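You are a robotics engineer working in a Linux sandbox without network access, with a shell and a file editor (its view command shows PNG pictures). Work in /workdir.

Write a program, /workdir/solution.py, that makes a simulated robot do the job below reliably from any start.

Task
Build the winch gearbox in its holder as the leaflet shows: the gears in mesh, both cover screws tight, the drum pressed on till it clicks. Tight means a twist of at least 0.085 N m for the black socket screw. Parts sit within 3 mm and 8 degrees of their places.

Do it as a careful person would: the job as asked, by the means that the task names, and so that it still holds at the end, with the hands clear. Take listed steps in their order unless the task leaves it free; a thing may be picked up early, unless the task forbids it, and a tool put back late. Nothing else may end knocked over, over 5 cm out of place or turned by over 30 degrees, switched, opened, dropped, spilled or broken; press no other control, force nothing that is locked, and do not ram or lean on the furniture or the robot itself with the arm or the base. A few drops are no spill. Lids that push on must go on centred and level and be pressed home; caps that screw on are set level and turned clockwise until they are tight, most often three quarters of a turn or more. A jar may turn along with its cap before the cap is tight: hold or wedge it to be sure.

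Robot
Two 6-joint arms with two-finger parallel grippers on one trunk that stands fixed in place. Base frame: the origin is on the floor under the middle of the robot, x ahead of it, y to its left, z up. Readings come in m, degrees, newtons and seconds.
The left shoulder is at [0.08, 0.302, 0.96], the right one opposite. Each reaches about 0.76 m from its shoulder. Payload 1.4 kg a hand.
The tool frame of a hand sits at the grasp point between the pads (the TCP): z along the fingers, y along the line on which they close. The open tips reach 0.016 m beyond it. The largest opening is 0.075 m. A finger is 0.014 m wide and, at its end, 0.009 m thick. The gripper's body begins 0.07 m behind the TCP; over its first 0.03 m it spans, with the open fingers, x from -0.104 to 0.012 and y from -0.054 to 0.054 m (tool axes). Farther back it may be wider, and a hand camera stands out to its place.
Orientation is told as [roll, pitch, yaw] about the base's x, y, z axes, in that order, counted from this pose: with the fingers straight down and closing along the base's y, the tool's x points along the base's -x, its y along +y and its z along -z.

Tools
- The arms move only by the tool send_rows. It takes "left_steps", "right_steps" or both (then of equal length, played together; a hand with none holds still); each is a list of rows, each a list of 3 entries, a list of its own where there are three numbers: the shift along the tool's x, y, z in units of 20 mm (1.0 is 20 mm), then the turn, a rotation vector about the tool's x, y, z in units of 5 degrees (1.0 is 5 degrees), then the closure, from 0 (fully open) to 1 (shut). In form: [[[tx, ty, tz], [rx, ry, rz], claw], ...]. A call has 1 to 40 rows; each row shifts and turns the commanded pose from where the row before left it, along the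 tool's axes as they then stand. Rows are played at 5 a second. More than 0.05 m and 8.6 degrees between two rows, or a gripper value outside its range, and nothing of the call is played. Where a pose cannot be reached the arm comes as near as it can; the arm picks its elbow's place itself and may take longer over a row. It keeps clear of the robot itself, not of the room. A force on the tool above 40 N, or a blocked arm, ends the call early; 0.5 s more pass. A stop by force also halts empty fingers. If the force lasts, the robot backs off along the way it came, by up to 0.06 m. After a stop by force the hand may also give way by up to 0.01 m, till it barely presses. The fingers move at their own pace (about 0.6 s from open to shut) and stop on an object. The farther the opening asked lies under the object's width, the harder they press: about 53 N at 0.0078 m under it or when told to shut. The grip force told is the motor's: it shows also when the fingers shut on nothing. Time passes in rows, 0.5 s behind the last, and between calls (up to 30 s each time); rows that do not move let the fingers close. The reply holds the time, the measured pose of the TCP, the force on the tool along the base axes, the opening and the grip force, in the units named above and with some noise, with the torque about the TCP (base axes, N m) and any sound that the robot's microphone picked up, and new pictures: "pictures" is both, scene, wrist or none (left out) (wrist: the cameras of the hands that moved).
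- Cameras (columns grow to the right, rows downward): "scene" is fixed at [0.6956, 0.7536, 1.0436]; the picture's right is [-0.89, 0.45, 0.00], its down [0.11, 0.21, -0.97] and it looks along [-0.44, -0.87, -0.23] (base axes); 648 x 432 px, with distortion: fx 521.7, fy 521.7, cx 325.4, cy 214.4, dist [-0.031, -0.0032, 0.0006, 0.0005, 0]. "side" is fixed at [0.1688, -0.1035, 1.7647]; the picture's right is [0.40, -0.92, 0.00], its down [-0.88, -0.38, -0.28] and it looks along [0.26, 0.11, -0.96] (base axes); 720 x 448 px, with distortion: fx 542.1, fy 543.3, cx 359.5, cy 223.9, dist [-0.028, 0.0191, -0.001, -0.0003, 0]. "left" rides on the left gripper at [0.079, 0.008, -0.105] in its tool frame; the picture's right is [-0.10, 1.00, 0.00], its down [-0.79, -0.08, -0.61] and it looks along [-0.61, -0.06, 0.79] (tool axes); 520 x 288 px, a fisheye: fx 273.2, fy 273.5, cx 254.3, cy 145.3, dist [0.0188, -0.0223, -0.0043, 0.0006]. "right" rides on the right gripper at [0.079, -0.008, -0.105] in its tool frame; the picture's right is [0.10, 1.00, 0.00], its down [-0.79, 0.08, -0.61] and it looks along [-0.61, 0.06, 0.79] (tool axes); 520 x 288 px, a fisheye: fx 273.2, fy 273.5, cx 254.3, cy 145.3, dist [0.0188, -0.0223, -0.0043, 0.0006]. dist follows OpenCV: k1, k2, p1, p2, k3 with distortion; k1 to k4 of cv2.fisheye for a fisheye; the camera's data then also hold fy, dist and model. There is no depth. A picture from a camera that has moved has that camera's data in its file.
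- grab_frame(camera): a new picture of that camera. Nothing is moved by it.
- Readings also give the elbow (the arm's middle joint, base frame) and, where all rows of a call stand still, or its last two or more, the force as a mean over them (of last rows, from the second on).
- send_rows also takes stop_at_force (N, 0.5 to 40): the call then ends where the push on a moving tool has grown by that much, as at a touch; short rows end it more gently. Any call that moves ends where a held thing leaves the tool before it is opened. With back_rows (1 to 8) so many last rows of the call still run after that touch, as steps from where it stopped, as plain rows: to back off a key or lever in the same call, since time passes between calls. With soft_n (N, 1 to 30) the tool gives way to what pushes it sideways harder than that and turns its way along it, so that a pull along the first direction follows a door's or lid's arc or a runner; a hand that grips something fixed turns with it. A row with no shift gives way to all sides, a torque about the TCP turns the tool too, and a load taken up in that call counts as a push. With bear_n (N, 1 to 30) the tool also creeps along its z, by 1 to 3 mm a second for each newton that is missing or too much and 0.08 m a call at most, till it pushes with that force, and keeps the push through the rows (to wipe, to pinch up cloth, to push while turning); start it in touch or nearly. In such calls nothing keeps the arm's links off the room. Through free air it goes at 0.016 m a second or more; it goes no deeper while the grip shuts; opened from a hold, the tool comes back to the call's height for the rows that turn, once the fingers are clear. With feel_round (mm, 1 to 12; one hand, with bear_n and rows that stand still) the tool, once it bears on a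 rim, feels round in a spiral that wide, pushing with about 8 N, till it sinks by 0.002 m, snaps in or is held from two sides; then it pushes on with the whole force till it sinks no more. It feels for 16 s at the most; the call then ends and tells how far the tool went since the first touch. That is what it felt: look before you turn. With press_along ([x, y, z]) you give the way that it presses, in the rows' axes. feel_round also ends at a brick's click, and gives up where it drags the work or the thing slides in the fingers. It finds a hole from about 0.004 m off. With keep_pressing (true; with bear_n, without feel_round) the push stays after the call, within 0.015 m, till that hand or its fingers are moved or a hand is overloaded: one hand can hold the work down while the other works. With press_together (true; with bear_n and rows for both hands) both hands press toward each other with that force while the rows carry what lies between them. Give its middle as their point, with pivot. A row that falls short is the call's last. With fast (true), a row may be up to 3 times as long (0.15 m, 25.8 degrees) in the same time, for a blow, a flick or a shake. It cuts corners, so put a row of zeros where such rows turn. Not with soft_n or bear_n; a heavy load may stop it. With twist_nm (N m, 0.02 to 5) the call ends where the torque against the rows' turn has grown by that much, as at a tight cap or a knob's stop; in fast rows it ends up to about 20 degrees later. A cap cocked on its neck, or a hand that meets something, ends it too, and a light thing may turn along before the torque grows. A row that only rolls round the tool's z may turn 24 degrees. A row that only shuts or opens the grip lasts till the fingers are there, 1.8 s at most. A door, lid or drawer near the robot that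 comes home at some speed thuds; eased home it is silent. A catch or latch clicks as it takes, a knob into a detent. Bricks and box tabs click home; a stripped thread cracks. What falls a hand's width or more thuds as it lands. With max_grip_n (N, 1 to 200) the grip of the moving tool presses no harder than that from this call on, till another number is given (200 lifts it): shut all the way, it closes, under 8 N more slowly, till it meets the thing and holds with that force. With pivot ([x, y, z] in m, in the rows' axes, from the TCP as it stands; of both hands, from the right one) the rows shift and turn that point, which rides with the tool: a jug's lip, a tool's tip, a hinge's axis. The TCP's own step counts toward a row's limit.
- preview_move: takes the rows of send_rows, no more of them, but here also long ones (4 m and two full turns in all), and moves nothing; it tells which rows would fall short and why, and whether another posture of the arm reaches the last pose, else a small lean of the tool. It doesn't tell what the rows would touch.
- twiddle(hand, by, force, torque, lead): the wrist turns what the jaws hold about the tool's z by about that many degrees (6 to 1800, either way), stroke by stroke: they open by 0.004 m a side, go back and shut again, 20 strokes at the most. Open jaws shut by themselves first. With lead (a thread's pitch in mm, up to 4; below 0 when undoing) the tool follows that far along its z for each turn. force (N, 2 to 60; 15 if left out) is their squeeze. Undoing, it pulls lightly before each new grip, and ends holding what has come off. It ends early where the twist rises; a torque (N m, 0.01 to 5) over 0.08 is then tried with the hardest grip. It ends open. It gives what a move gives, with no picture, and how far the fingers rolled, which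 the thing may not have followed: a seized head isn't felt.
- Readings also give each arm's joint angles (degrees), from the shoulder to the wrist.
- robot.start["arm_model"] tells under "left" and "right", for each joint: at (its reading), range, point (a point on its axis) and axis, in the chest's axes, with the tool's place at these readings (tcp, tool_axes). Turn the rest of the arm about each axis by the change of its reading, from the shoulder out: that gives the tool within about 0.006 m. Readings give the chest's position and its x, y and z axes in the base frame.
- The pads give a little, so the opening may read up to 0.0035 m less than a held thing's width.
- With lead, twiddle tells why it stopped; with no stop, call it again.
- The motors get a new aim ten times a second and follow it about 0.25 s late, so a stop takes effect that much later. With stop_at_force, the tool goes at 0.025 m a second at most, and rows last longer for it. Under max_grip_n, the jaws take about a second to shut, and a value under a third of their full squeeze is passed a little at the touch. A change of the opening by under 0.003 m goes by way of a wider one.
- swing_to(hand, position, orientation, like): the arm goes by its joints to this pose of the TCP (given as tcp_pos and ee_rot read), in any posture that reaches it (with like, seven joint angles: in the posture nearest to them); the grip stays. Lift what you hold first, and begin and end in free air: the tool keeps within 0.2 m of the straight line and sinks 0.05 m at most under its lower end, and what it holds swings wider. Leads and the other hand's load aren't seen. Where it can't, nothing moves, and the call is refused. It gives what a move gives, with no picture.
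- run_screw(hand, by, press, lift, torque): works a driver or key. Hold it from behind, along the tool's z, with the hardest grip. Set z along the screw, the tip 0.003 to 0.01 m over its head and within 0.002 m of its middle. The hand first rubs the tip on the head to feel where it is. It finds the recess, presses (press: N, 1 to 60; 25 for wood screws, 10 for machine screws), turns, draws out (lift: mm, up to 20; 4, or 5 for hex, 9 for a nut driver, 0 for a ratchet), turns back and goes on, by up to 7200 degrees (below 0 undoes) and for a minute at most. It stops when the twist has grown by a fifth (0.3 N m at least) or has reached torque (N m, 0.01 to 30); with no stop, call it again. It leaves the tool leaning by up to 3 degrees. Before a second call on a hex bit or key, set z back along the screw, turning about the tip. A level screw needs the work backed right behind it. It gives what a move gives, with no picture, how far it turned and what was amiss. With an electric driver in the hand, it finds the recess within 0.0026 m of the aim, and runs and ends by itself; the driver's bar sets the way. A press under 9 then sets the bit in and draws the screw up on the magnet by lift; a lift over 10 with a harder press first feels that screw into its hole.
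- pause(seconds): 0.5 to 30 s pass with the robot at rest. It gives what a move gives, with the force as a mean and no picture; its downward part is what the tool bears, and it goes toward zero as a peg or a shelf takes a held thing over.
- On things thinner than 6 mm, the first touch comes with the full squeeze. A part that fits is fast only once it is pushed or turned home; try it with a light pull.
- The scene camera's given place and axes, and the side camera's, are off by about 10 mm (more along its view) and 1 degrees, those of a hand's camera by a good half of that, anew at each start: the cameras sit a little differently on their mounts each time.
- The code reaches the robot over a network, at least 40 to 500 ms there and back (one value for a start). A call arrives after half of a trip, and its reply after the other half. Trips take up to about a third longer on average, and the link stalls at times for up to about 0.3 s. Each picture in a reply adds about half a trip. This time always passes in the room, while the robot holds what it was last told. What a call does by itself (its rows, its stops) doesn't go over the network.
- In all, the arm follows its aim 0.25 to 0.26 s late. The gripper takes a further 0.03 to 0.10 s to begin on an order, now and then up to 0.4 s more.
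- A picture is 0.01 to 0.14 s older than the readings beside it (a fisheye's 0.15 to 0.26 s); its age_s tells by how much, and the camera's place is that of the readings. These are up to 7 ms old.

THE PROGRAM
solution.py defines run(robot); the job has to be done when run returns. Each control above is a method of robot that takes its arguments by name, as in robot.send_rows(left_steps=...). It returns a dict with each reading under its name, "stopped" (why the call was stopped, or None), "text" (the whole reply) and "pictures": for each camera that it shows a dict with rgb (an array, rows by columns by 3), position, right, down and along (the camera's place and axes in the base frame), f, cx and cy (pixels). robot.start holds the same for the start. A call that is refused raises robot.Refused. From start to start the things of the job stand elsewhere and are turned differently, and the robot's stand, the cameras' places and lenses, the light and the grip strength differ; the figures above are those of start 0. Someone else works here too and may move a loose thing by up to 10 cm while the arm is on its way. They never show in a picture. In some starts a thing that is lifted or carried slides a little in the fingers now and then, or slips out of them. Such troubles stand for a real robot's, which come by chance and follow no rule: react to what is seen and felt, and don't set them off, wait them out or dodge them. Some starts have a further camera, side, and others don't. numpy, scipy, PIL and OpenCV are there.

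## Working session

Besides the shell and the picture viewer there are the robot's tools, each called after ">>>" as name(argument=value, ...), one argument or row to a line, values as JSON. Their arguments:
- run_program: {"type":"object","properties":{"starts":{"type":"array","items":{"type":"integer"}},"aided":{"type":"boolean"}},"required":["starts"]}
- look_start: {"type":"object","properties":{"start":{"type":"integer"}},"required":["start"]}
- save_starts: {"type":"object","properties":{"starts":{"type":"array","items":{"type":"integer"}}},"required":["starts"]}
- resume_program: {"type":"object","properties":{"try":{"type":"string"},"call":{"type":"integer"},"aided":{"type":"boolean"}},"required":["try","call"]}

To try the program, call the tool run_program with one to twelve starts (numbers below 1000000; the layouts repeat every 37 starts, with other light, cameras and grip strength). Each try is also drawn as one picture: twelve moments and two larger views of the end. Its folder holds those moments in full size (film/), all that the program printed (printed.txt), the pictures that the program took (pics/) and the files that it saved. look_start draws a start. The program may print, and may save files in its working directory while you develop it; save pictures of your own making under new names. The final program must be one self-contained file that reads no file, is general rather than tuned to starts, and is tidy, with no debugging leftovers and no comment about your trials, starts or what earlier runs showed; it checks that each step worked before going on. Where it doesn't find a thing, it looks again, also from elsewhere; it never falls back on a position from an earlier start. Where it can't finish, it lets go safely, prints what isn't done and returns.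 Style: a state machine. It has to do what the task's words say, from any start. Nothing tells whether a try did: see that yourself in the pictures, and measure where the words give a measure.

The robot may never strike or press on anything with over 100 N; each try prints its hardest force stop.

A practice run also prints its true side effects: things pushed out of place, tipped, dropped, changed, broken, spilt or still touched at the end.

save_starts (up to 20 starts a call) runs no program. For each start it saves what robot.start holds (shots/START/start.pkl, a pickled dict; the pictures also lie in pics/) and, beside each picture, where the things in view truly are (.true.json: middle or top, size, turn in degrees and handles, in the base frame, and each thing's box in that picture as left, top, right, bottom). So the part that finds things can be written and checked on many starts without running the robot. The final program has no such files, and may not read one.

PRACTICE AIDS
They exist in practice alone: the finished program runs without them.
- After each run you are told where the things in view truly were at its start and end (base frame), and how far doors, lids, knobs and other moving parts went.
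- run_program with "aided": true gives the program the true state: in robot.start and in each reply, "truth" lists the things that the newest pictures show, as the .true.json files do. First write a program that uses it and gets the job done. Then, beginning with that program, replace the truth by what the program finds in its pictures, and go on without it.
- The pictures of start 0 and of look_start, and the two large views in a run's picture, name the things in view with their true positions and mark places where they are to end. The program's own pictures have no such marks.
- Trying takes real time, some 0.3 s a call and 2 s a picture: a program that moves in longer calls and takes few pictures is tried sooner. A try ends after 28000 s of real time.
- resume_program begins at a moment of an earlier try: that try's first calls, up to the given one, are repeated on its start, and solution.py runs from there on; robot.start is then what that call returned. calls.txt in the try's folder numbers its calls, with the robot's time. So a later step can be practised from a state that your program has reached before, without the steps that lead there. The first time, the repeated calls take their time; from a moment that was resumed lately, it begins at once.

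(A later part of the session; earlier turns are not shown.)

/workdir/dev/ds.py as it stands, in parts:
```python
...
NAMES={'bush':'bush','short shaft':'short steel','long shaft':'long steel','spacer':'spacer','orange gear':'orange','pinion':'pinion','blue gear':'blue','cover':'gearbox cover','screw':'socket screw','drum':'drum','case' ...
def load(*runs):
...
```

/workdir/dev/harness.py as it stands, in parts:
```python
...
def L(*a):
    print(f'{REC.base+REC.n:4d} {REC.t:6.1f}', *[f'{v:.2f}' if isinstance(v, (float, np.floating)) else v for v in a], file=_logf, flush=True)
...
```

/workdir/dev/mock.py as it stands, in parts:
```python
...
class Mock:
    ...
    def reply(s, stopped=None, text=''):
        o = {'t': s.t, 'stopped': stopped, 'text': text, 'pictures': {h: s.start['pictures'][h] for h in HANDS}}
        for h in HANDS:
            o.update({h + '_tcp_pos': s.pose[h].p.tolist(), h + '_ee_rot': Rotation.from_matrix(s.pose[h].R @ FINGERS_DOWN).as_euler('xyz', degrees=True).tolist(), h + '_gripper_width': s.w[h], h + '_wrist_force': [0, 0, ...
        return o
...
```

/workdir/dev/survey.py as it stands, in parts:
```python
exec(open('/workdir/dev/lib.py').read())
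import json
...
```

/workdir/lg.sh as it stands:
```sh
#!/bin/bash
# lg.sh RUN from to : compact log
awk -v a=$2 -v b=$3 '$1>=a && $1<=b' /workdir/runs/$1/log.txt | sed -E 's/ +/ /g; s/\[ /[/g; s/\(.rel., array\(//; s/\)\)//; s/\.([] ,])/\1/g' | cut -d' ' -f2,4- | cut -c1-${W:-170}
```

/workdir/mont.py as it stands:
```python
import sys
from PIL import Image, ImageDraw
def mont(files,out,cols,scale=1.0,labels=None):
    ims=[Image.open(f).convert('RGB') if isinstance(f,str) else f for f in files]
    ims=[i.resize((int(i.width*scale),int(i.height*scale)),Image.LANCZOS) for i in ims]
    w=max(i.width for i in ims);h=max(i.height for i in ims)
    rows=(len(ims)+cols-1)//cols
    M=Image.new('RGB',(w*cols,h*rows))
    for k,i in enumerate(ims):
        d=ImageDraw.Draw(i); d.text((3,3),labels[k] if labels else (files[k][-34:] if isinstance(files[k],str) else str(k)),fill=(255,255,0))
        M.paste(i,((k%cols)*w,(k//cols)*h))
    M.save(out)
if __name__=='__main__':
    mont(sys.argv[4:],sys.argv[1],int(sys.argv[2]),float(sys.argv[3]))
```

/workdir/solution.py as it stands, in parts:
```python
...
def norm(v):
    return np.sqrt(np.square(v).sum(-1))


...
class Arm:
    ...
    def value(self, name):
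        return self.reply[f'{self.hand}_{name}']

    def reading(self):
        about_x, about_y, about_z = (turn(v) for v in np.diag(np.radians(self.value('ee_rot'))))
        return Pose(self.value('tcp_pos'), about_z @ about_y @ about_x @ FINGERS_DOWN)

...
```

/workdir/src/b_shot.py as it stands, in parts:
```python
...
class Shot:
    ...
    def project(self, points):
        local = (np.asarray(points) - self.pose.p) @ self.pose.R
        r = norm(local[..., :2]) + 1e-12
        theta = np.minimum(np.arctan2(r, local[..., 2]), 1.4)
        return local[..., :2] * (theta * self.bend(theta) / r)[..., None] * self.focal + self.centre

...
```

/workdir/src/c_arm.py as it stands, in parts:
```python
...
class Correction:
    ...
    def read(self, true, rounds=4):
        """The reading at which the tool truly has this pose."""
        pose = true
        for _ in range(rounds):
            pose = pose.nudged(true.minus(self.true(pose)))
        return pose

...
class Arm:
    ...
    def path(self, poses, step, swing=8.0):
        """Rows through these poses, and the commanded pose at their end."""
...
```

```bash
cd /workdir && W=190 ./lg.sh 032_start7 442 490 | grep -v -E "^\S+ (see_case)"; echo; W=190 ./lg.sh 032_start7 332 400 | grep -v -E "^\S+ (see_case)" | grep -v "hop move" | head -60
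```

```text
442 check_screw [280.2 -118 777.4] d [-0 -0 0 0.1 0.1 -0.6] share 0.69 ([0.28, -0.108, 0.786], 0, -127.0)
442 == choose drum
442 plan drum [269.2 -294.7 740 ] right (24, 0, 0) 44.00 goal [280.1 -82.1 788 ] 48 step 10.28
442 == approach drum
443 travel move 16 [269.1 -294.1 788.3] F [-1 -0 2] w 44.40 
444 see_thing [269.7 -295.2 740 ] d [0 0 0 0 -0.3 -0 ] share 0.68 ([0.269, -0.285, 0.751], 0, -145.0)
444 likeness 0.97
444 == grip drum
445 descend move 6 [270.9 -293 771 ] F [-2 -0 1] w 44.40 
446 see_thing [269.7 -295.3 740 ] d [0 0 0 -0 -0.2 0 ] share 0.64 ([0.269, -0.285, 0.751], 0, -145.0)
446 likeness 0.98
447 descend move 3 [270.5 -295.6 764 ] F [-1 0 2] w 44.40 
448 close_on set_opening 2 [271 -296.3 764.1] F [-1 0 0] w 27.90 
448 == carry drum
449 travel move 12 [1.8, -3.1, 93.3] F [-2 -1 0] w 27.90 
451 carry move 12 [-0.7, 0.5, 69.6] F [0 -0 1] w 27.90 
451 == thread drum
452 hop move 3 [-1.2, -0.2, 70.7] F [-2 -2 -2] w 27.90 
453 thread sink touch 20 [0.4, 0.5, 52.3] F [-0 -1 2] w 27.90 STOP heard: snap
454 thread sink touch 7 [0.3, 0.4, 52.2] F [0 1 3] w 27.90 STOP 
454 == press drum
455 press shift 6 [0.2, 0 , 51.4] F [-1 -0 9] w 27.90 
456 press shift 6 [-0.3, -0 , 51 ] F [2 1 15] w 27.90 
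457 press shift 6 [-0.3, -0.9, 50.5] F [0 1 19] w 27.90 
458 press shift 6 [-2.4, -2.3, 48.9] F [2 2 27] w 27.90 
459 press shift 6 [-3.6, -2.9, 47 ] F [3 2 30] w 27.90 
460 press shift 6 [-3.8, -4.3, 45.6] F [3 3 33] w 27.90 
461 STOP stopped in row 5 (right hand): the force on the tool passed its limit at 41 N (the readings are from after the stop); th
461 press shift 6 [-1.2, -1.4, 50.8] F [1 2 16] w 27.90 STOP stops so far: 1, the hardest at 41 N
462 press shift 6 [-1.1, -2 , 50.1] F [1 2 22] w 27.90 stops so far: 1, the hardest at 41 N
463 press shift 6 [-2.9, -3.1, 48.8] F [1 1 27] w 27.90 stops so far: 1, the hardest at 41 N
464 press shift 6 [-3.7, -4 , 47.2] F [3 3 30] w 27.90 stops so far: 1, the hardest at 41 N
465 press shift 6 [-3.9, -4.8, 45.5] F [1 2 32] w 27.90 stops so far: 1, the hardest at 41 N
466 rise shift 4 [-0.8, -1.8, 50.8] F [0 1 13] w 27.90 stops so far: 1, the hardest at 41 N
467 let_go set_opening 2 [-0.4, -0.5, 52.3] F [-0 -0 0] w 37.00 stops so far: 1, the hardest at 41 N
467 == feel drum
468 rise shift 8 [276 -86.4 838.2] F [-1 -1 -1] w 37.00 stops so far: 1, the hardest at 41 N
469 feel move 8 [278.4 -84.2 842.5] F [-0 0 1] w 10.20 stops so far: 1, the hardest at 41 N
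470 feel touch 20 [278.5 -85.3 830.6] F [-1 -1 2] w 10.20 STOP stops so far: 1, the hardest at 41 N
471 rise shift 2 [278.5 -85.5 834.7] F [-0 -1 -1] w 10.20 stops so far: 1, the hardest at 41 N
471 == take_again drum
472 take_again set_opening 2 [278.3 -85.5 835.6] F [1 1 -1] w 36.70 stops so far: 1, the hardest at 41 N
473 descend move 7 [279.9 -83.2 817.9] F [-0 -0 2] w 36.70 stops so far: 1, the hardest at 41 N
474 close_on set_opening 2 [279.8 -83.3 817.5] F [-0 0 2] w 28.00 stops so far: 1, the hardest at 41 N
474 == seat drum
475 hop move 3 [0.5, 0.1, 56.1] F [0 -1 -1] w 28.00 stops so far: 1, the hardest at 41 N
476 seat sink touch 10 [1.1, -0.3, 52.8] F [0 1 2] w 28.00 STOP stops so far: 1, the hardest at 41 N
477 seat sink touch 8 [0.8, -0.3, 52.7] F [0 1 3] w 28.00 STOP stops so far: 1, the hardest at 41 N
478 hop move 3 [-0.3, 0.8, 56.4] F [1 -0 -1] w 28.00 stops so far: 1, the hardest at 41 N
479 seat sink touch 10 [-0.2, -0.1, 52.8] F [0 -0 2] w 28.00 STOP stops so far: 1, the hardest at 41 N
480 seat sink touch 8 [-0.2, 0.1, 52.7] F [-3 -2 2] w 28.00 STOP stops so far: 1, the hardest at 41 N
481 hop move 3 [0.7, 0.1, 55.7] F [-3 -3 -0] w 28.00 stops so far: 1, the hardest at 41 N
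482 seat sink touch 10 [0.5, 0.3, 53.1] F [1 0 1] w 28.00 STOP stops so far: 1, the hardest at 41 N
483 seat sink touch 8 [0.2, -0.4, 52.9] F [-3 -3 2] w 28.00 STOP stops so far: 1, the hardest at 41 N
484 let_go set_opening 2 [0.4, -0.4, 52.9] F [-0 -0 1] w 37.10 stops so far: 1, the hardest at 41 N
484 == feel drum
485 rise shift 8 [279 -83.1 844.6] F [2 2 -2] w 37.10 stops so far: 1, the hardest at 41 N
486 feel move 8 [280.3 -82.4 846.9] F [-0 -0 1] w 9.80 stops so far: 1, the hardest at 41 N
487 feel touch 20 [280.4 -82.2 830.3] F [-1 -0 3] w 9.90 STOP stops so far: 1, the hardest at 41 N
488 rise shift 2 [280.8 -82.4 833.6] F [1 0 -2] w 9.80 stops so far: 1, the hardest at 41 N
488 == take_again drum
489 take_again set_opening 2 [280.4 -81.7 834.3] F [2 1 -1] w 37.00 stops so far: 1, the hardest at 41 N
490 descend move 7 [280.2 -82.4 817.2] F [0 -0 2] w 37.00 stops so far: 1, the hardest at 41 N

332 check_screw [280.5 -2.4 777.4] d [0.5 -0.3 0 -0 -0.1 -0.6] share 0.78 ([0.28, 0.008, 0.786], 0, 33.0)
332 == choose screw
332 plan screw [221.4 194.2 740 ] left (-72, 0, 0) 24.00 goal [280.3 -118.4 782 ] -12 step 8.32
332 == approach screw
334 travel move 12 [217.7 192.8 781.9] F [1 -1 -1] w 24.10 
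335 see_thing [221.2 194.1 740 ] d [0 0 0 -0.2 0 -0 ] share 0.67 ([0.221, 0.204, 0.748], 0, 46.0)
335 likeness 0.89
335 == grip screw
336 descend move 3 [221.1 193.3 774 ] F [-2 2 2] w 24.10 
337 see_thing [221.3 193.8 740 ] d [0 0 0 -0.3 -0.4 -0 ] share 0.69 ([0.221, 0.204, 0.748], 0, 46.0)
337 likeness 0.88
338 descend move 3 [222.2 193.3 767.3] F [0 -0 1] w 24.10 
339 close_on set_opening 2 [221.9 193.5 767 ] F [-1 -0 2] w 8.50 
339 == carry screw
340 travel move 25 [2 , 0.2, 65.5] F [-1 0 1] w 8.40 
342 carry move 6 [-1 , 1.1, 50.8] F [3 -4 -1] w 8.40 
342 == thread screw
344 thread sink touch 13 [1.2, -0.9, 48.6] F [-0 -0 1] w 8.40 STOP 
346 thread sink touch 11 [0.2, -0.6, 48.7] F [-1 0 1] w 8.40 STOP 
348 thread sink touch 13 [-0.4, 0.4, 48.5] F [-4 6 -0] w 8.40 STOP 
350 thread sink touch 11 [-1.6, -0.2, 48.9] F [-0 2 1] w 8.40 STOP 
352 thread sink touch 12 [1 , -0.5, 49.4] F [-2 5 -0] w 8.40 STOP 
354 thread sink touch 12 [-0.1, 1.2, 48.4] F [-3 5 1] w 8.40 STOP 
356 thread sink touch 13 [2.4, 0.7, 49.1] F [-3 5 1] w 8.40 STOP 
358 thread sink touch 11 [0.3, 3.1, 48.4] F [-2 5 -1] w 8.40 STOP 
360 thread sink touch 11 [1.2, 0 , 48.6] F [-1 1 1] w 8.40 STOP 
362 thread sink touch 12 [-1.2, 1.1, 48.9] F [0 0 0] w 8.40 STOP 
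364 thread sink touch 13 [-0.6, -0.6, 48.3] F [-5 8 -0] w 8.40 STOP 
366 thread sink touch 11 [-2.2, 0.4, 48.8] F [-1 3 -0] w 8.40 STOP 
368 thread sink touch 13 [1 , 0.7, 48.5] F [2 -4 2] w 8.40 STOP 
370 thread sink touch 13 [1.7, -0.1, 48.4] F [0 0 1] w 8.40 STOP 
372 thread sink touch 13 [2.2, -1.4, 48.7] F [-2 3 0] w 8.40 STOP 
374 thread sink touch 11 [0.4, -1.8, 48.7] F [-3 6 -1] w 8.40 STOP 
376 thread sink touch 11 [-1 , -0.4, 48.9] F [1 -2 -0] w 8.40 STOP 
378 thread sink touch 12 [2.8, -0.8, 49.3] F [-3 4 1] w 8.40 STOP 
378 !! TROUBLE the screw does not go in
378 == recover screw
378 == put_aside screw
378 == carry screw
379 travel move 14 [361.7 35.6 755.1] F [-1 0 2] w 8.40 
379 == set_down screw
380 set_down sink touch 15 [361.8 36 739.5] F [-0 0 0] w 8.40 STOP 
381 let_go set_opening 2 [361 36.8 739.2] F [1 -1 0] w 17.30 
381 == choose screw
381 plan screw [361.8 36 740 ] right (84, 0, 0) 24.00 goal [280.4 -118.4 782 ] 24 step 9.97
381 == approach screw
382 travel move 25 [238.9 432.3 949.1] F [-2 -2 -1] w 17.30 
383 travel move 29 [362.7 36.3 785.1] F [1 3 1] w 24.00 
384 see_thing [361.3 34.6 740 ] d [0 0 0 -0 -0 -0] share 0.67 ([0.361, 0.044, 0.748], 0, 135.0)
384 likeness 0.80
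384 == grip screw
385 descend move 4 [361.4 35.5 774.7] F [2 3 0] w 24.00 
386 see_thing [361.3 34.6 740 ] d [0 0 0 -0.1 -0.1 -0 ] share 0.69 ([0.361, 0.044, 0.748], 0, 135.0)
386 likeness 0.81
387 descend move 3 [361.3 35.2 766.6] F [1 1 1] w 24.00 
388 close_on set_opening 2 [361 35.9 765.9] F [-3 -4 1] w 8.40 
388 == carry screw
389 travel move 24 [3 , -1.7, 62.3] F [-0 -1 1] w 8.40 
391 carry move 6 [0.5, -0.9, 51.4] F [-2 -0 1] w 8.40 
391 == thread screw
```

```bash
cd /workdir && ls runs/032_start1/ | tr '\n' ' '; python3 mont.py /tmp/m.png 4 1 runs/032_start1/my_0346* runs/032_start1/my_0394* runs/032_start7/my_0199* runs/032_start7/my_0215* runs/032_start7/my_020[78]* runs/032_start7/my_021[1-4]* runs/032_start1/my_0120* runs/032_start1/my_0129* runs/032_start1/my_0152* 2>&1 | tail -1
```

```text
calls.txt film.png log.pkl log.txt my_0037_0.png my_0039_1.png my_0053_2.png my_0056_3.png my_0058_4.png my_0070_5.png my_0073_6.png my_0075_7.png my_0095_8.png my_0105_9.png my_0111_10.png my_0120_11.png my_0129_12.png my_0152_13.png my_0160_14.png my_0168_15.png my_0174_16.png my_0176_17.png my_0178_18.png my_0188_19.png my_0191_20.png my_0193_21.png my_0225_22.png my_0228_23.png my_0230_24.png my_0245_25.png my_0248_26.png my_0250_27.png my_0261_28.png my_0263_29.png my_0265_30.png my_0268_31.png my_0279_32.png my_0281_33.png my_0283_34.png my_0293_35.png my_0344_36.png my_0346_37.png my_0356_38.png my_0358_39.png my_0394_40.png printed.txt solution.py FileNotFoundError: [Errno 2] No such file or directory: 'runs/032_start7/my_020[78]*'
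```

```bash
cd /workdir && ls runs/032_start7/ | grep my_02 | tr '\n' ' '; python3 mont.py /tmp/m.png 4 1 runs/032_start1/my_0346* runs/032_start1/my_0394* runs/032_start1/my_0120* runs/032_start1/my_0129* runs/032_start1/my_0152* runs/032_start7/my_019[6-9]* runs/032_start7/my_021* 2>&1 | tail -1; W=220 ./lg.sh 032_start7 195 224
```

```text
my_0215_21.png my_0227_22.png my_0229_23.png my_0241_24.png my_0243_25.png my_0245_26.png my_0255_27.png my_0257_28.png my_0259_29.png my_0262_30.png my_0270_31.png my_0273_32.png my_0275_33.png my_0285_34.png 195 see_case [280.4 -60.2 740 ] d [-0 0 -0 -0.3 -0.4 0 ] share 0.67 
195 inspect [281.2 -82.7 762.6] d [0.5 -0.3 0 0.5 -0.9 1.1] share 0.56 ([0.281, -0.073, 0.766], 0, -180.0)
195 likeness 0.20
195 == choose orange gear
195 plan orange gear [186.9 -50.1 740 ] right (30, -10, 0) 32.00 goal [425 -133 740] 30 ASIDE 2.46
195 == approach orange gear
196 travel move 24 [238.9 430 946.2] F [-2 -1 -1] w 17.90 
198 travel move 25 [191 -49.9 786.7] F [-2 -0 2] w 31.90 
199 see_thing [186.8 -50.9 740 ] d [0 0 0 -0.1 -0.7 -0 ] share 0.09 ([0.188, -0.042, 0.749], 0, 111.0)
199 !! TROUBLE the orange gear is not where it was
199 == recover orange gear
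200 recover set_opening 2 [190.7 -51.5 785.1] F [-1 -1 2] w 31.90 
200 == search orange gear
201 travel move 11 [268.6 -50.4 877.3] F [2 3 -1] w 74.50 
203 travel move 18 [271.5 -50.1 879.5] F [3 2 -0] w 74.50 
205 travel move 32 [269.7 -50.7 879.2] F [2 3 0] w 74.50 
206 case [280.4 -60.2 740 ] -0.06 block [424 67.8 740 ] cover [511 -139 750] drum [269 -295 740] screw [221 194 740] screw [522 121 740] pinion [390 -72 740] blue gear [356 -204 740] orange gear [187 -51 740]
206 == choose orange gear
206 plan orange gear [187.5 -51.3 740 ] left (-168, 45, 0) 32.00 goal [425 -133 740] -63 ASIDE 2.08
206 == approach orange gear
207 travel move 25 [243.5 -430.7 948.6] F [-3 1 -1] w 74.50 
208 == choose orange gear
208 plan orange gear [187.5 -51.3 740 ] left (-132, 50, -5) 32.00 goal [425 -133 740] 18 ASIDE 1.73
208 == approach orange gear
209 == choose orange gear
209 plan orange gear [187.5 -51.3 740 ] right (150, 45, 10) 32.00 goal [425 -133 740] 30 ASIDE 1.57
209 == approach orange gear
210 travel move 5 [240 429.9 947.7] F [-2 -2 -1] w 31.90 
211 == choose orange gear
211 plan orange gear [187.5 -51.3 740 ] left (30, -10, 5) 32.00 goal [393 -133 740] -135 ASIDE 1.35
211 == approach orange gear
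212 travel move 5 [242.1 -430.7 949.4] F [-0 1 -1] w 31.80 
214 travel move 32 [193 -50.1 790.2] F [0 -0 3] w 31.90 
215 see_thing [185.9 -51.8 740 ] d [0 0 0 -1.6 -0.5 -0 ] share 0.09 ([0.188, -0.042, 0.749], 0, 111.0)
215 !! TROUBLE the orange gear is not where it was
215 == recover orange gear
216 recover set_opening 2 [192.7 -49.6 788.8] F [-1 -0 1] w 31.90 
216 == search orange gear
217 travel move 30 [269.9 -51.7 881.8] F [-2 5 -1] w 74.70 
219 travel move 12 [280.2 -11 879.3] F [2 -4 -0] w 74.70 
221 travel move 23 [270.5 -49.6 879 ] F [3 -4 0] w 74.70 
222 case [280.4 -60.2 740 ] -0.06 block [424 67.8 740 ] cover [511 -139 750] drum [269 -295 740] screw [221 194 740] screw [522 121 740] pinion [390 -72 740] blue gear [356 -204 740] orange gear [188 -52 740]
222 == choose orange gear
222 plan orange gear [187.7 -51.5 740 ] right (126, 40, 10) 32.00 goal [425 -133 740] 21 ASIDE 1.00
222 == approach orange gear
223 travel move 26 [238.7 430.4 949.3] F [-2 -1 -2] w 74.70 
224 == choose orange gear
224 !! TROUBLE no way was found to take the orange gear
224 == recover orange gear
224 ## SKIP STEP
```

View /tmp/m.png

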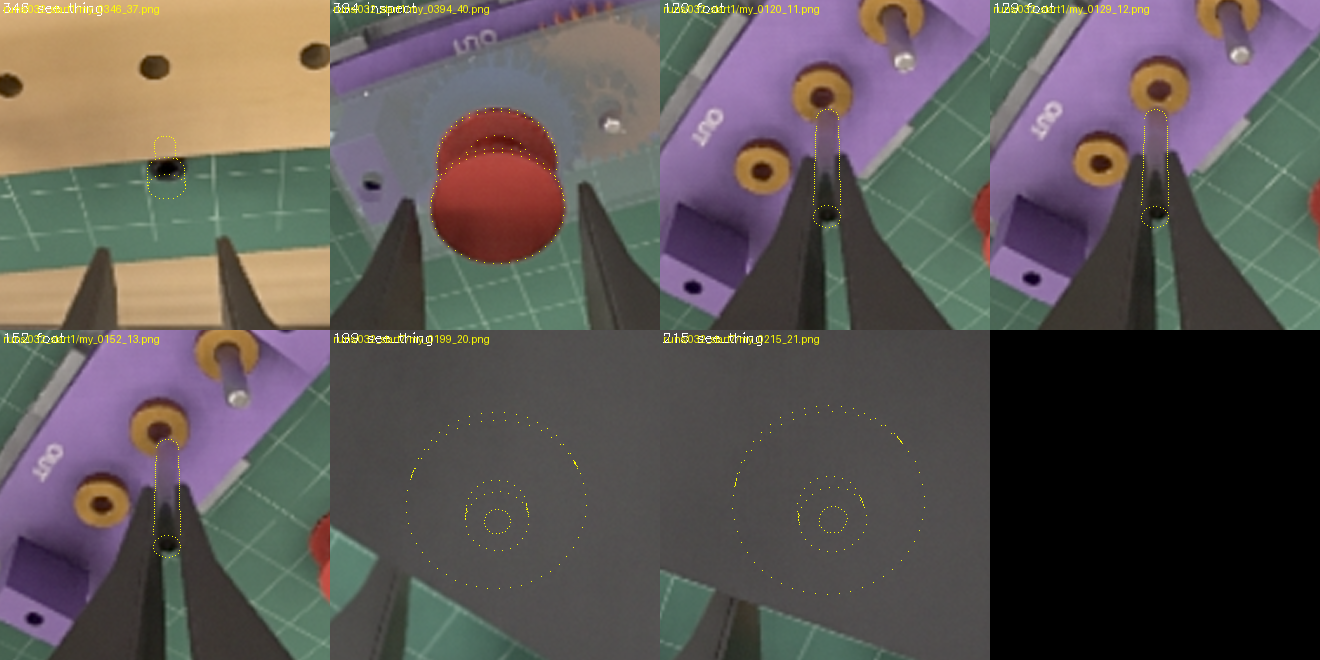

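```bash
cd /workdir && cat dev/replay.py dev/ds.py; cat > /tmp/ht.py <<'EOF'
import pickle,sys,re,numpy as np
run=sys.argv[1]
fh=open(f'/workdir/runs/{run}/log.pkl','rb'); L=[]
while True:
    try: L.append(pickle.load(fh))
    except Exception: break
lines=open(f'/workdir/runs/{run}/log.txt').read().split('\n')
kind=None
for i,l in enumerate(lines):
    m=re.match(r'\s*(\d+)\s+\S+ == carry (.*)',l)
    if m:
        kind=m.group(2)
        for l2 in lines[i+1:i+4]:
            m2=re.match(r'\s*(\d+).*rel.*array\(\[(.*?)\]',l2)
            if m2:
                n=int(m2.group(1)); rel=[float(x) for x in m2.group(2).split(',')]
                tr=L[n+1][2].get('truth') or []
                c=[t for t in tr if all(w in t['name'] for w in kind.split()) and 'rest' not in t['name']]
                t=max(c,key=lambda t:t['centre'][2]) if c else None
                case=[t['centre'] for t in tr if 'case' in t['name']]
                print(n,kind,rel,t and (t['centre'],t['tilt'],t.get('foot_top_z')),case); break
EOF
python3 /tmp/ht.py 032_start1
```

```text
import sys,os,pickle,numpy as np
run=sys.argv[1]; d=f'/workdir/runs/{run}'
f=open(d+'/log.pkl','rb'); LOG=[]
while True:
    try: LOG.append(pickle.load(f))
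    except EOFError: break
os.makedirs('/tmp/rp_'+run,exist_ok=True); os.chdir('/tmp/rp_'+run)
G={'__name__':'sol'}; exec(compile(open(d+'/solution.py').read(),'sol','exec'),G)
class R:
    class Refused(Exception): pass
    start=LOG[0][2]; i=0
    def __getattr__(s,n):
        def f(**k):
            s.i+=1; assert LOG[s.i][0]==n,(s.i,n); return LOG[s.i][2]
        return f
G['previews']=lambda r:None
r=R(); out=[]; look=G['Arm'].look; P=lambda p: p and (p.p.copy(),p.R.copy())
def lk(self,picture=None):
    s=look(self,picture); J=G['JOB']; who=[sys._getframe(i).f_code.co_name for i in (1,2,3)]
    if picture is None:
        pl=J.plan
        out.append(dict(n=r.i,who=who,hand=self.hand,rgb=s.rgb.astype(np.uint8),focal=s.focal,centre=s.centre,dist=s.dist,pose=P(s.pose),tool=P(s.tool),hidden=np.packbits(s.hidden),located=s.located,width=self.width,
            truth=LOG[r.i][2].get('truth'),kind=pl and pl.thing.kind,thing=pl and P(pl.thing.pose),held=P(J.held),case=P(J.bench.case),step=pl and pl.step and tuple(pl.step),level=sys._getframe(1).f_locals.get('level')))
    return s
G['Arm'].look=lk; G['show']=lambda *a,**k:None
G['run'](r); pickle.dump(dict(shots=out,truth0=LOG[0][2].get('truth')),open(f'/workdir/v/ds_{run}.pkl','wb')); print(run,len(out),r.i,len(LOG))
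from lib import *
NAMES={'bush':'bush','short shaft':'short steel','long shaft':'long steel','spacer':'spacer','orange gear':'orange','pinion':'pinion','blue gear':'blue','cover':'gearbox cover','screw':'socket screw','drum':'drum','case':'gearbox case'}
def load(*runs):
    out=[]
    for run in runs:
        D=pickle.load(open(f'/workdir/v/ds_{run}.pkl','rb')); S=[]
        for d in D['shots']:
            s=Shot.__new__(Shot); s.__dict__=dict(d); s.rgb=d['rgb'].astype(np.float32); s.hidden=np.unpackbits(d['hidden']).reshape(288,520)>0; s.mat_colour=np.array([62.,104,92]); s.run=run
            for k in ('pose','tool','thing','held','case'): setattr(s,k,d[k] and Pose(*d[k]))
            s.step=d['step'] and Step(*d['step']); S.append(s)
        c0=[np.array(t['centre'])-s.case.p for s in S for t in s.truth or [] if 'gearbox case' in t['name'] and s.case]
        shift=at(np.mean(c0[:12],0),0)
        for s in S: s.shift=shift
        out+=S
    return out
def true_of(s,kind,near):
    c=[t for t in s.truth or [] if NAMES[kind] in t['name']]
    if not c: return None
    t=min(c,key=lambda t:norm(np.array(t['centre'])-s.shift-near))
    return np.array(t['centre'])-s.shift-UP*(SHAPES[kind].height/2), t['tilt']
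def mm(v): return np.round(np.asarray(v)*1e3,1)
42 bush [0.4, 0.6, 32.7] ([0.381, 0.041, 0.777], 1, [0.77, 0.784]) [[0.38, 0.0, 0.763]]
61 bush [0.2, 0.8, 32.0] ([0.381, -0.022, 0.78], 1, [0.773, 0.787]) [[0.38, 0.0, 0.763]]
79 bush [1.7, 0.5, 31.4] ([0.382, 0.009, 0.779], 1, [0.772, 0.786]) [[0.38, 0.0, 0.763]]
104 short shaft [0.1, 0.3, 30.5] ([0.381, 0.039, 0.791], 1, [0.769, 0.812]) [[0.38, 0.0, 0.763]]
119 short shaft [1.1, -0.1, 29.6] ([0.382, 0.008, 0.792], 1, [0.77, 0.813]) [[0.38, 0.0, 0.763]]
167 long shaft [-0.0, 0.5, 30.8] ([0.379, -0.021, 0.799], 1, [0.769, 0.828]) [[0.38, 0.0, 0.763]]
181 spacer [2.2, -0.5, 79.8] ([0.383, -0.024, 0.823], 1, [0.818, 0.828]) [[0.38, 0.0, 0.763]]
196 orange gear [0.1, -0.2, 77.4] ([0.379, 0.008, 0.827], 1, [0.817, 0.836]) [[0.38, 0.0, 0.763]]
233 pinion [2.7, 0.7, 66.2] ([0.384, 0.04, 0.815], 1, [0.806, 0.824]) [[0.38, 0.0, 0.763]]
253 blue gear [-0.5, 0.4, 92.4] ([0.379, -0.021, 0.837], 0, [0.832, 0.842]) [[0.38, 0.0, 0.763]]
269 cover [-0.9, 1.2, 79.5] ([0.379, 0.002, 0.822], 0, [0.819, 0.825]) [[0.38, 0.0, 0.763]]
286 screw [0.1, -0.4, 64.1] ([0.38, 0.058, 0.813], 0, [0.805, 0.821]) [[0.38, 0.0, 0.763]]
361 drum [0.2, 0.7, 90.8] ([0.382, -0.021, 0.84], 1, [0.829, 0.852]) [[0.38, 0.0, 0.763]]
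```

```bash
cd /workdir && W=200 ./lg.sh 032_start7 100 181 | grep -E "foot_shift|plan|thread sink|travel move|inspect \[" | cut -c1-190; python3 dev/replay.py 032_start1 2>&1 | tail -3
```

```text
100 inspect [280.8 -52.1 748.4] d [-0.5 0.7 -0 0.2 0.3 0.4] share 0.65 ([0.281, -0.042, 0.755], 0, -137.0)
100 plan short shaft [419.8 118.6 748 ] right (72, 25, 0) 20.00 goal [280.7 -22.3 747.5] 84 step 8.48
101 travel move 13 [419.2 115.9 821.9] F [0 -1 2] w 20.20 
107 travel move 14 [1.2, -1.6, 28.6] F [0 -0 2] w 4.20 
108 foot_shift [2 0.2 0 ] foot [282.5 -23.1 767.5] rim [280.8 -22.6 761.5] ([0.282, -0.014, 0.789], 1, -74.0) ([0.281, -0.012, 0.755], 0, -163.0)
111 thread sink touch 17 [0.8, 0.1, 22.5] F [-1 -1 1] w 4.20 STOP 
113 thread sink touch 18 [0.3, -0.3, 22.3] F [0 -0 1] w 4.20 STOP 
115 foot_shift [0.8 0.2 0 ] foot [279.4 -23 765.5] rim [280.7 -23.3 761.5] ([0.279, -0.015, 0.787], 0, -73.0) ([0.281, -0.012, 0.755], 0, -163.0)
117 thread sink touch 19 [-0.5, 2.3, 21.6] F [-2 -0 1] w 4.20 STOP 
119 thread sink touch 18 [-1.2, -0.2, 21.7] F [0 1 4] w 4.20 STOP 
121 thread sink touch 17 [-0.7, 0.8, 21.6] F [-0 0 1] w 4.20 STOP 
123 thread sink touch 17 [-0.7, 1.1, 21.6] F [-0 0 1] w 4.20 STOP 
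125 thread sink touch 17 [-0.3, 1.1, 21.7] F [1 0 2] w 4.20 STOP 
127 thread sink touch 18 [-0 , 0.2, 21.7] F [1 1 2] w 4.20 STOP 
129 thread sink touch 18 [0.6, 2.4, 21.8] F [1 -1 1] w 4.20 STOP 
131 foot_shift [-0.8 -0.3 0 ] foot [281.9 -23.7 767.2] rim [280.8 -23.6 761.5] ([0.282, -0.015, 0.789], 0, -74.0) ([0.281, -0.012, 0.755], 0, -163.0)
133 thread sink touch 19 [0.8, 0.7, 21.6] F [0 0 2] w 4.20 STOP 
135 thread sink touch 17 [0.6, 0.7, 21.8] F [0 1 2] w 4.20 STOP 
137 thread sink touch 17 [0.6, 1.3, 21.6] F [-0 1 1] w 4.20 STOP 
139 thread sink touch 18 [-1.2, 0.4, 21.7] F [0 -0 3] w 4.20 STOP 
141 thread sink touch 18 [-1 , 1.6, 21.8] F [-1 -2 1] w 4.20 STOP 
143 thread sink touch 18 [-1 , -1 , 21.8] F [-0 1 2] w 4.20 STOP 
145 thread sink touch 18 [0.2, 1.9, 21.7] F [1 1 2] w 4.20 STOP 
147 thread sink touch 18 [-0.3, -0.3, 21.8] F [1 1 2] w 4.20 STOP 
149 thread sink touch 19 [0.4, 2.7, 7.6] F [1 0 3] w 4.20 STOP 
152 inspect [281.2 -23.4 748.5] d [-0.8 0.4 0 0.4 0.2 1 ] share 0.49 ([0.281, -0.012, 0.769], 0, -74.0)
152 plan short shaft [417 152.5 748 ] left (-24, 0, 0) 20.00 goal [280.7 -51.8 747.5] -48 step 9.63
153 travel move 22 [240.2 -429.9 948.5] F [-2 1 -1] w 13.10 
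154 travel move 15 [421.1 154.3 815.8] F [-3 1 1] w 20.30 
160 travel move 17 [2.3, -0.5, 28.3] F [-2 2 1] w 4.10 
161 foot_shift [0.8 -0.3 0 ] foot [282.6 -53.5 767.3] rim [280.8 -51.9 761.5] ([0.282, -0.043, 0.789], 1, -108.0) ([0.281, -0.042, 0.755], 0, -137.0)
164 thread sink touch 18 [-0.7, -0.9, 8.4] F [1 -2 3] w 4.10 STOP 
167 inspect [281 -52.1 747.5] d [-0.9 -0.1 0 0.2 -0.2 0 ] share 0.59 ([0.281, -0.042, 0.769], 0, -108.0)
167 plan long shaft [422.6 84.8 748 ] left (-36, 0, 0) 20.00 goal [280.8 -81.9 747.5] -12 step 9.46
168 travel move 10 [423 82.9 834.7] F [0 1 2] w 20.30 
174 travel move 17 [-0.7, -0.9, 32.3] F [-0 0 1] w 4.20 
175 foot_shift [2 -0 0] foot [281 -83.5 770.2] rim [280.8 -81.7 761.5] ([0.28, -0.074, 0.799], 1, -62.0) ([0.281, -0.072, 0.755], 0, -106.0)
178 thread sink touch 18 [0.6, -0.2, 8 ] F [0 0 1] w 4.20 STOP 
181 inspect [281 -81.9 747.7] d [0.2 -0 -0 0.2 -0.2 0.2] share 0.69 ([0.281, -0.073, 0.777], 0, -62.0)
181 plan spacer [369 -34.2 740 ] left (-120, 0, 0) 25.00 goal [280.7 -81.8 761.5] -24 step 7.16
approach: the screw is not where it was
choose: no way was found to take the screw
032_start1 61 395 396
```

```bash
cd /workdir && cat > /tmp/rp2.py <<'EOF'
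import sys,os,pickle,numpy as np
run=sys.argv[1]; d=f'/workdir/runs/{run}'
f=open(d+'/log.pkl','rb'); LOG=[]
while True:
    try: LOG.append(pickle.load(f))
    except EOFError: break
os.makedirs('/tmp/rp_'+run,exist_ok=True); os.chdir('/tmp/rp_'+run)
G={'__name__':'sol'}; exec(compile(open(d+'/solution.py').read(),'sol','exec'),G)
class R:
    class Refused(Exception): pass
    start=LOG[0][2]; i=0
    def __getattr__(s,n):
        def f(**k):
            s.i+=1; assert LOG[s.i][0]==n,(s.i,n); return LOG[s.i][2]
        return f
r=R(); G['show']=lambda *a,**k:None; out=[]
send=G['Arm'].send
def s(self,rows,aim=None,**k):
    a0=self.aim; r0=self.reading(); o=send(self,rows,aim,**k)
    out.append(dict(n=r.i,hand=self.hand,who=[sys._getframe(i).f_code.co_name for i in (1,2,3)],rows=rows,a0=(a0.p,a0.R),r0=(r0.p,r0.R),aim=aim and (aim.p,aim.R),r1=(self.reading().p,self.reading().R),stopped=o,joints=self.value('joint angles'),F=self.force,k=k,text=self.reply['text']))
    return o
G['Arm'].send=s
G['run'](r); pickle.dump(out,open(f'/workdir/v/mv_{run}.pkl','wb'))
EOF
python3 /tmp/rp2.py 032_start1 >/dev/null; cat > /tmp/a1.py <<'EOF'
import pickle,numpy as np
np.set_printoptions(precision=1,suppress=True,linewidth=200,floatmode='fixed')
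M=pickle.load(open('/workdir/v/mv_032_start1.pkl','rb'))
print([m['stopped'] for m in M if m['n'] in(365,)]); print([m['text'][-400:] for m in M if m['n']==365][0])
for lo,hi in((363,377),(198,222)):
    ms=[m for m in M if lo<=m['n']<=hi]; o=ms[0]['aim'][0]; b=np.array([.06,.3 if ms[0]['hand']=='left' else -.3,0]); u=(o-b)*[1,1,0]; u/=np.linalg.norm(u); B=np.array([u,[-u[1],u[0],0],[0,0,1]])*1e3
    for m in ms: print(m['n'],m['who'][0][:5].ljust(5),'from',B@(m['a0'][0]-o),'to',B@(m['aim'][0]-o),'got',B@(m['r1'][0]-o),np.array(m['joints'])[[0,1,3,4,5,6]],B@m['F']/1e3, (m['stopped'] or '')[11:17])
EOF
python3 /tmp/a1.py
```

```text
["stopped in row 10 (left hand): the force on the tool changed by as much as was asked; the commanded pose now lies on the row's line, as far along as the tool got"]
.9, -2.9, 0.0, 113.9, 68.8, 87.9, -32.4]
right_elbow: [0.063, -0.3023, 1.2236]
left joints allow a turn about the tool's z of: [150.0, -90.0]
chest position: [0.0, 0.0, 0.96]
chest axes: [[1.0, 0.0, 0.0], [0.0, 1.0, 0.0], [0.0, 0.0, 1.0]]
stopped in row 10 (left hand): the force on the tool changed by as much as was asked; the commanded pose now lies on the row's line, as far along as the tool got
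363 move  from [-1.1  1.5 20.9] to [0.0 0.0 0.0] got [-0.9  0.9  1.4] [43.3 55.8 53.9 67.8 90.1 29.4] [ 1.0 -0.3  1.5] 
364 move  from [-0.6  0.6  1.0] to [ 0.0 -0.1  5.5] got [-0.4  1.1  2.9] [43.2 55.7 53.7 68.0 89.9 29.5] [ 5.1  0.1 -0.1] 
365 touch from [ 0.0 -0.1  5.5] to [ -0.3   0.4 -25.8] got [-0.6 -0.2 -4.5] [43.4 55.7 55.4 66.2 90.0 29.7] [-4.8 -0.4 -1.3] row 10
366 move  from [-0.2 -0.0 -4.5] to [0.7 0.3 2.6] got [ 1.4 -0.9  2.6] [43.4 55.8 53.7 67.6 90.0 29.7] [-4.8 -0.2 -1.0] 
367 touch from [0.7 0.3 2.6] to [  0.4   0.8 -28.4] got [-0.6  0.3 -4.9] [43.2 55.9 55.2 66.3 89.9 29.7] [-1.8  0.7  0.1] row 10
368 move  from [ 0.2  0.4 -4.9] to [0.9 0.5 2.6] got [1.8 0.4 2.3] [43.2 56.4 52.6 68.5 89.9 29.6] [-8.5 -0.3  0.8] 
369 touch from [0.9 0.5 2.6] to [  0.6   1.0 -28.1] got [ 0.1  0.6 -4.8] [43.2 56.6 53.8 67.4 89.9 29.6] [ 2.2 -0.5  1.2] row 7 
370 move  from [ 0.6  0.6 -4.8] to [1.2 0.5 2.6] got [2.5 0.6 2.7] [43.3 56.8 51.8 68.9 89.9 29.6] [-2.6  0.9 -0.3] 
371 touch from [1.2 0.5 2.6] to [  0.9   1.0 -28.5] got [-0.3  0.3 -4.9] [43.3 56.6 53.9 67.3 89.9 29.7] [5.9 0.4 1.8] row 8 
372 move  from [ 0.7  0.5 -4.9] to [1.2 0.5 2.6] got [3.0 0.2 3.3] [43.3 56.7 51.9 68.8 89.9 29.6] [-6.1 -0.7  0.0] 
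373 touch from [1.2 0.5 2.6] to [  0.9   1.0 -29.1] got [-0.1  0.4 -4.9] [43.2 56.6 54.0 67.2 89.9 29.7] [ 4.4 -0.1  1.8] row 9 
374 move  from [ 0.7  0.6 -4.9] to [1.4 0.7 2.6] got [2.6 1.0 3.0] [43.2 56.6 52.0 68.7 89.9 29.6] [-6.9 -0.3 -0.4] 
375 touch from [1.4 0.7 2.6] to [  1.1   1.2 -28.8] got [ 0.8  0.0 -4.8] [43.4 56.5 54.0 67.0 90.1 29.7] [-2.6  0.7  0.7] row 8 
376 move  from [ 1.1  0.5 -4.8] to [-1.4 -1.1  2.5] got [-1.7 -0.8 -0.2] [43.5 55.9 54.1 67.8 90.1 29.7] [ 5.6 -0.1  0.2] 
377 touch from [-1.4 -1.1  2.5] to [ -1.7  -0.7 -25.7] got [ -2.5  -0.6 -17.6] [43.4 56.2 57.6 63.8 90.1 29.7] [3.8 0.6 2.6] row 16
198 move  from [-0.5  1.4 23.7] to [0.0 0.0 0.0] got [-0.6 -0.7 -0.7] [ 46.7  53.7  62.4  63.5  87.9 -39.0] [-1.6  0.0  1.1] 
199 move  from [-0.4 -0.5 -0.5] to [ 0.0 -0.0  3.4] got [ 0.9 -0.0  3.8] [ 46.7  53.8  61.4  64.4  87.7 -39.3] [-0.1 -0.0  0.4] 
200 touch from [ 0.0 -0.0  3.4] to [ -0.2   0.6 -39.5] got [ 0.1  0.3 -3.7] [ 46.8  54.4  61.9  63.6  87.7 -39.3] [0.1 1.1 1.4] row 9 
201 move  from [ 0.0  0.1 -3.7] to [-0.7 -0.7  2.5] got [-1.0 -0.5  0.3] [ 46.5  53.6  62.4  63.7  87.3 -39.4] [-2.4  1.1 -1.3] 
202 touch from [-0.7 -0.7  2.5] to [ -0.9  -0.1 -36.8] got [-1.7 -0.4 -3.8] [ 46.6  53.7  63.3  62.8  87.4 -39.4] [-0.4  0.2  1.6] row 8 
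203 move  from [-1.0 -0.6 -3.8] to [0.9 0.5 2.5] got [2.2 0.1 2.8] [ 46.6  53.7  61.6  63.9  87.4 -39.4] [-7.9  0.4  0.4] 
204 touch from [0.9 0.5 2.5] to [  0.7   1.2 -39.3] got [ 0.8  0.4 -3.4] [ 46.7  54.3  61.9  63.5  87.4 -39.4] [-4.1 -0.6 -1.1] row 8 
205 move  from [ 0.8  0.5 -3.4] to [-0.5 -0.9  2.5] got [0.7 0.3 0.3] [ 46.7  54.2  61.4  64.3  87.4 -39.4] [ 5.6  0.3 -0.6] 
206 touch from [-0.5 -0.9  2.5] to [ -0.7  -0.3 -36.8] got [-1.3 -0.2 -3.7] [ 46.6  54.1  62.5  63.4  87.4 -39.4] [5.5 0.1 2.1] row 8 
207 move  from [-0.8 -0.6 -3.7] to [-0.3 -1.1  2.5] got [ 1.5 -0.5  0.6] [ 46.6  54.1  61.5  64.0  87.4 -39.4] [-3.5  0.5 -1.1] 
208 touch from [-0.3 -1.1  2.5] to [ -0.5  -0.5 -37.1] got [-0.1 -0.1 -3.7] [ 46.7  54.2  62.3  63.3  87.4 -39.4] [-1.4 -0.3  1.3] row 9 
209 move  from [-0.3 -0.7 -3.7] to [-0.5 -1.3  2.5] got [ 1.4 -0.4 -0.2] [ 46.6  54.1  61.7  63.8  87.5 -39.4] [ 7.6 -0.1 -1.1] 
210 touch from [-0.5 -1.3  2.5] to [ -0.7  -0.6 -36.3] got [-0.6 -0.9 -2.9] [ 46.6  54.1  62.3  63.4  87.5 -39.4] [-5.9 -0.8  0.4] row 6 
211 move  from [-0.6 -1.1 -2.9] to [1.2 1.2 2.5] got [3.7 1.4 3.0] [ 46.9  54.2  60.7  64.4  87.5 -39.4] [2.0 0.7 0.5] 
212 touch from [1.2 1.2 2.5] to [  1.0   1.9 -39.5] got [ 0.2  0.3 -3.8] [ 46.8  54.4  62.0  63.5  87.7 -39.4] [1.8 0.4 2.3] row 9 
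213 move  from [ 0.8  1.0 -3.8] to [1.2 1.2 2.5] got [3.9 0.9 1.9] [ 46.9  54.2  60.9  64.1  87.7 -39.3] [-7.9 -0.1 -0.5] 
214 touch from [1.2 1.2 2.5] to [  1.0   1.9 -38.4] got [ 1.4 -0.0 -3.8] [ 46.8  54.5  61.7  63.5  87.9 -39.4] [-2.6 -0.3  0.8] row 9 
215 move  from [ 1.3  0.9 -3.8] to [1.0 1.4 2.5] got [3.1 0.8 0.4] [ 46.9  54.4  60.9  64.1  87.9 -39.3] [ 0.2 -0.6 -0.2] 
216 touch from [1.0 1.4 2.5] to [  0.8   2.0 -36.9] got [ 0.6  0.2 -3.5] [ 46.9  54.4  61.8  63.6  87.9 -39.3] [2.3 0.2 1.6] row 9 
217 move  from [ 0.9  1.0 -3.5] to [1.0 1.4 2.5] got [ 2.3  1.8 -0.8] [ 46.9  54.2  61.4  63.8  87.6 -39.3] [-1.2 -0.5 -1.2] 
218 touch from [1.0 1.4 2.5] to [  0.9   2.0 -35.7] got [ 2.0  1.8 -4.0] [ 47.0  54.3  62.0  63.1  87.7 -39.3] [-0.1 -0.4  1.2] row 10
219 move  from [ 1.4  1.6 -4.0] to [0.7 1.4 2.5] got [4.2 2.2 1.4] [ 46.9  54.3  60.8  64.0  87.4 -39.2] [3.1 0.5 0.9] 
220 touch from [0.7 1.4 2.5] to [  0.5   2.0 -37.9] got [ 1.6  1.1 -3.7] [ 46.9  54.4  61.8  63.3  87.7 -39.2] [0.8 0.6 2.2] row 10
221 move  from [ 1.0  1.3 -3.7] to [-0.0  1.4  2.5] got [ 1.7  1.5 -0.6] [ 46.9  54.2  61.5  63.8  87.7 -39.2] [ 1.0 -0.4 -1.1] 
222 touch from [-0.0  1.4  2.5] to [ -0.2   2.0 -35.9] got [  1.2   3.5 -32.2] [ 47.2  56.4  64.8  58.3  87.7 -39.0] [-4.2 -0.4  0.3] row 26
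```

```bash
cd /workdir && for r in runs/0[12][0-9]_* runs/03*; do [ -f $r/log.txt ] || continue; c=$(grep -c "close_on\|== carry" $r/log.txt); echo "$(basename $r) carries=$(grep -c '== carry' $r/log.txt) $(grep -n -E 'left the tool|heard: thud|fingers stand' $r/log.txt | grep -v 'TROUBLE the part' | cut -c1-110 | tr -s ' ' | tr '\n' ';')"; done | grep -v "carries=0 $" | cut -c1-600
```

```text
027_start2 carries=3 119: 111 221.9 STOP stopped in row 1 (left hand): the held thing left the tool; the commanded pose is now ;123: 115 226.3 !! TROUBLE the fingers stand 0 mm apart on the bush;
028_start2 carries=11 277: 250 437.3 !! TROUBLE the fingers stand 0 mm apart on the spacer;416: 373 625.0 !! TROUBLE the fingers stand 16 mm apart on the pinion;479: 422 709.8 !! TROUBLE the fingers stand 43 mm apart on the blue gear;527: 456 787.3 !! TROUBLE the fingers stand 0 mm apart on the pinion;
028_start29 carries=9 317: 298 480.1 !! TROUBLE the fingers stand 0 mm apart on the spacer;319: 299 481.4 recover set_opening 2 [269.4 106.6 757.7] F [ 1. -1. -1.] w 25.30 heard: thud;441: 392 634.1 !! TROUBLE the fingers stand 3 mm apart on the cover;
030_start2 carries=18 
030_start29 carries=12 
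031_start2 carries=14 166: 133 385.4 !! TROUBLE the fingers stand 0 mm apart on the short shaft;351: 263 694.9 STOP stopped in row 5 (right hand): the held thing left the tool; the commanded pose is now;
031_start7 carries=19 
032_start1 carries=13 
032_start7 carries=15 
```

```bash
cd /workdir
cat dev/lib.py | head -60; cat > /tmp/v1.py <<'EOF'
import sys; sys.path.insert(0,'/workdir/dev')
from ds import *
S=[s for s in load('031_start2','032_start1') if 'search' in s.who]
print([(s.run[-1],s.n,s.kind) for s in S])
ims=[]
for s in S:
    if s.kind in('short shaft','screw','long shaft') and len(ims)<12:
        c=[t for t in s.truth or [] if NAMES[s.kind] in t['name']]
        c=sorted(c,key=lambda t:-t['tilt'])
        if s.run[-1]=='1': c=[t for t in c if t['centre'][0]>.5]
        if not c: continue
        p=np.array(c[0]['centre'])-s.shift; uv=s.project(p)
        im=cv2.warpAffine(np.clip((s.rgb/255)**.75*255,0,255),np.array([[3,0,-(uv[0]-55)*3],[0,3,-(uv[1]-55)*3]],float),(330,330),flags=cv2.INTER_CUBIC)
        im=np.ascontiguousarray(np.clip(im,0,255).astype(np.uint8)); cv2.putText(im,f"{s.n} {c[0]['tilt']} {c[0]['centre']}",(2,12),0,.45,(255,255,255)); ims.append(im)
while len(ims)%4: ims.append(ims[0]*0)
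cv2.imwrite('/tmp/m.png',np.vstack([np.hstack(ims[k:k+4]) for k in range(0,len(ims),4)])[...,::-1])
EOF
python3 /tmp/v1.py
```

```text
import glob,pickle,sys
_src=''.join(open(f).read() for f in sorted(glob.glob('/workdir/src/*.py')))
exec(compile(_src,'src','exec'))
np.set_printoptions(precision=4,suppress=True,linewidth=200)
def sv(f,im): cv2.imwrite(f,np.clip(im,0,255).astype(np.uint8)[...,::-1] if im.ndim==3 else im)
class Fake: pass
def replay(*fs):
    """shots of experiment logs"""
    arms=None; out=[]
    for f in fs:
        L=pickle.load(open(f,'rb'))
        if arms is None:
            r=Fake(); r.start=L[0][2]; arms={h:Arm(r,h) for h in HANDS}
            for h in HANDS:
                pics=[];w=.075
                for n,k,o in L:
                    w=o.get(h+'_gripper_width',w)
                    if h in o.get('pictures',{}) and w>.074: pics.append(o['pictures'][h])
                arms[h].mount=camera_on_tool(pics[:4],arms[h].nominal,.0751)
        for i,(n,k,o) in enumerate(L):
            for h in HANDS:
                if h+'_tcp_pos' in o: arms[h].reply=o
                if h in o.get('pictures',{}):
                    a=arms[h]; pr=a.correction.true(camera_pose(o['pictures'][h])@a.nominal.inv())
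                    s=a.look(o['pictures'][h]); s.hand=h; s.err=s.tool.minus(pr); s.name=f'{f[5:8]}:{i}'; out.append(s)
    return arms,out
def overlay(s,pts=(),zoom=2,box=None,gain=1.0):
    im=np.clip((s.rgb/255)**(0.75)*255*gain,0,255)
    if box is None: box=(0,0,520,288)
    x0,y0,x1,y1=[int(v) for v in box]
    im=cv2.warpAffine(im,np.array([[zoom,0,-x0*zoom],[0,zoom,-y0*zoom]],float),(int((x1-x0)*zoom),int((y1-y0)*zoom)),flags=cv2.INTER_CUBIC)
    im=np.ascontiguousarray(np.clip(im,0,255).astype(np.uint8))
    for P,col in pts:
        P=np.asarray(P); uv=s.project(P) if P.shape[-1]==3 else P
        for q in (uv.reshape(-1,2)-[x0,y0])*zoom: cv2.circle(im,(int(round(q[0])),int(round(q[1]))),1,col,-1)
    return im
def tile(ims,cols):
    h=max(i.shape[0] for i in ims);w=max(i.shape[1] for i in ims)
    ims=[np.pad(i,((0,h-i.shape[0]),(0,w-i.shape[1]),(0,0))) for i in ims]; ims+=[ims[0]*0]*(-len(ims)%cols)
    return np.vstack([np.hstack(ims[i:i+cols]) for i in range(0,len(ims),cols)])
def load_shots(f):
    out=[]
    for d in pickle.load(open(f,'rb')):
        s=Shot.__new__(Shot); s.__dict__=d; out.append(s)
    return out
def ortho(s,c,half,z,res=0.2e-3,gain=1.):
    """picture laid on the level z, x up, y left"""
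    xs=c[0]+np.arange(half[0],-half[0],-res); ys=c[1]+np.arange(half[1],-half[1],-res)
    P=np.stack(np.broadcast_arrays(xs[:,None],ys[None],z),-1)
    return np.clip((np.clip(sample(s.rgb,s.project(P)),0,255)/255)**.75*255*gain,0,255).astype(np.uint8)
def readlog(run):
    f=open(f'/workdir/runs/{run}/log.pkl','rb'); L=[]
    while True:
        try: L.append(pickle.load(f))
        except EOFError: return L
def text(o): return ' | '.join(l for l in o['text'].split('\n') if not any(k in l for k in ('left_','right_','chest')))
[('2', 136, 'short shaft'), ('2', 138, 'short shaft'), ('2', 140, 'short shaft'), ('2', 176, 'long shaft'), ('2', 178, 'long shaft'), ('2', 180, 'long shaft'), ('1', 349, 'screw'), ('1', 351, 'screw'), ('1', 353, 'screw')]
```

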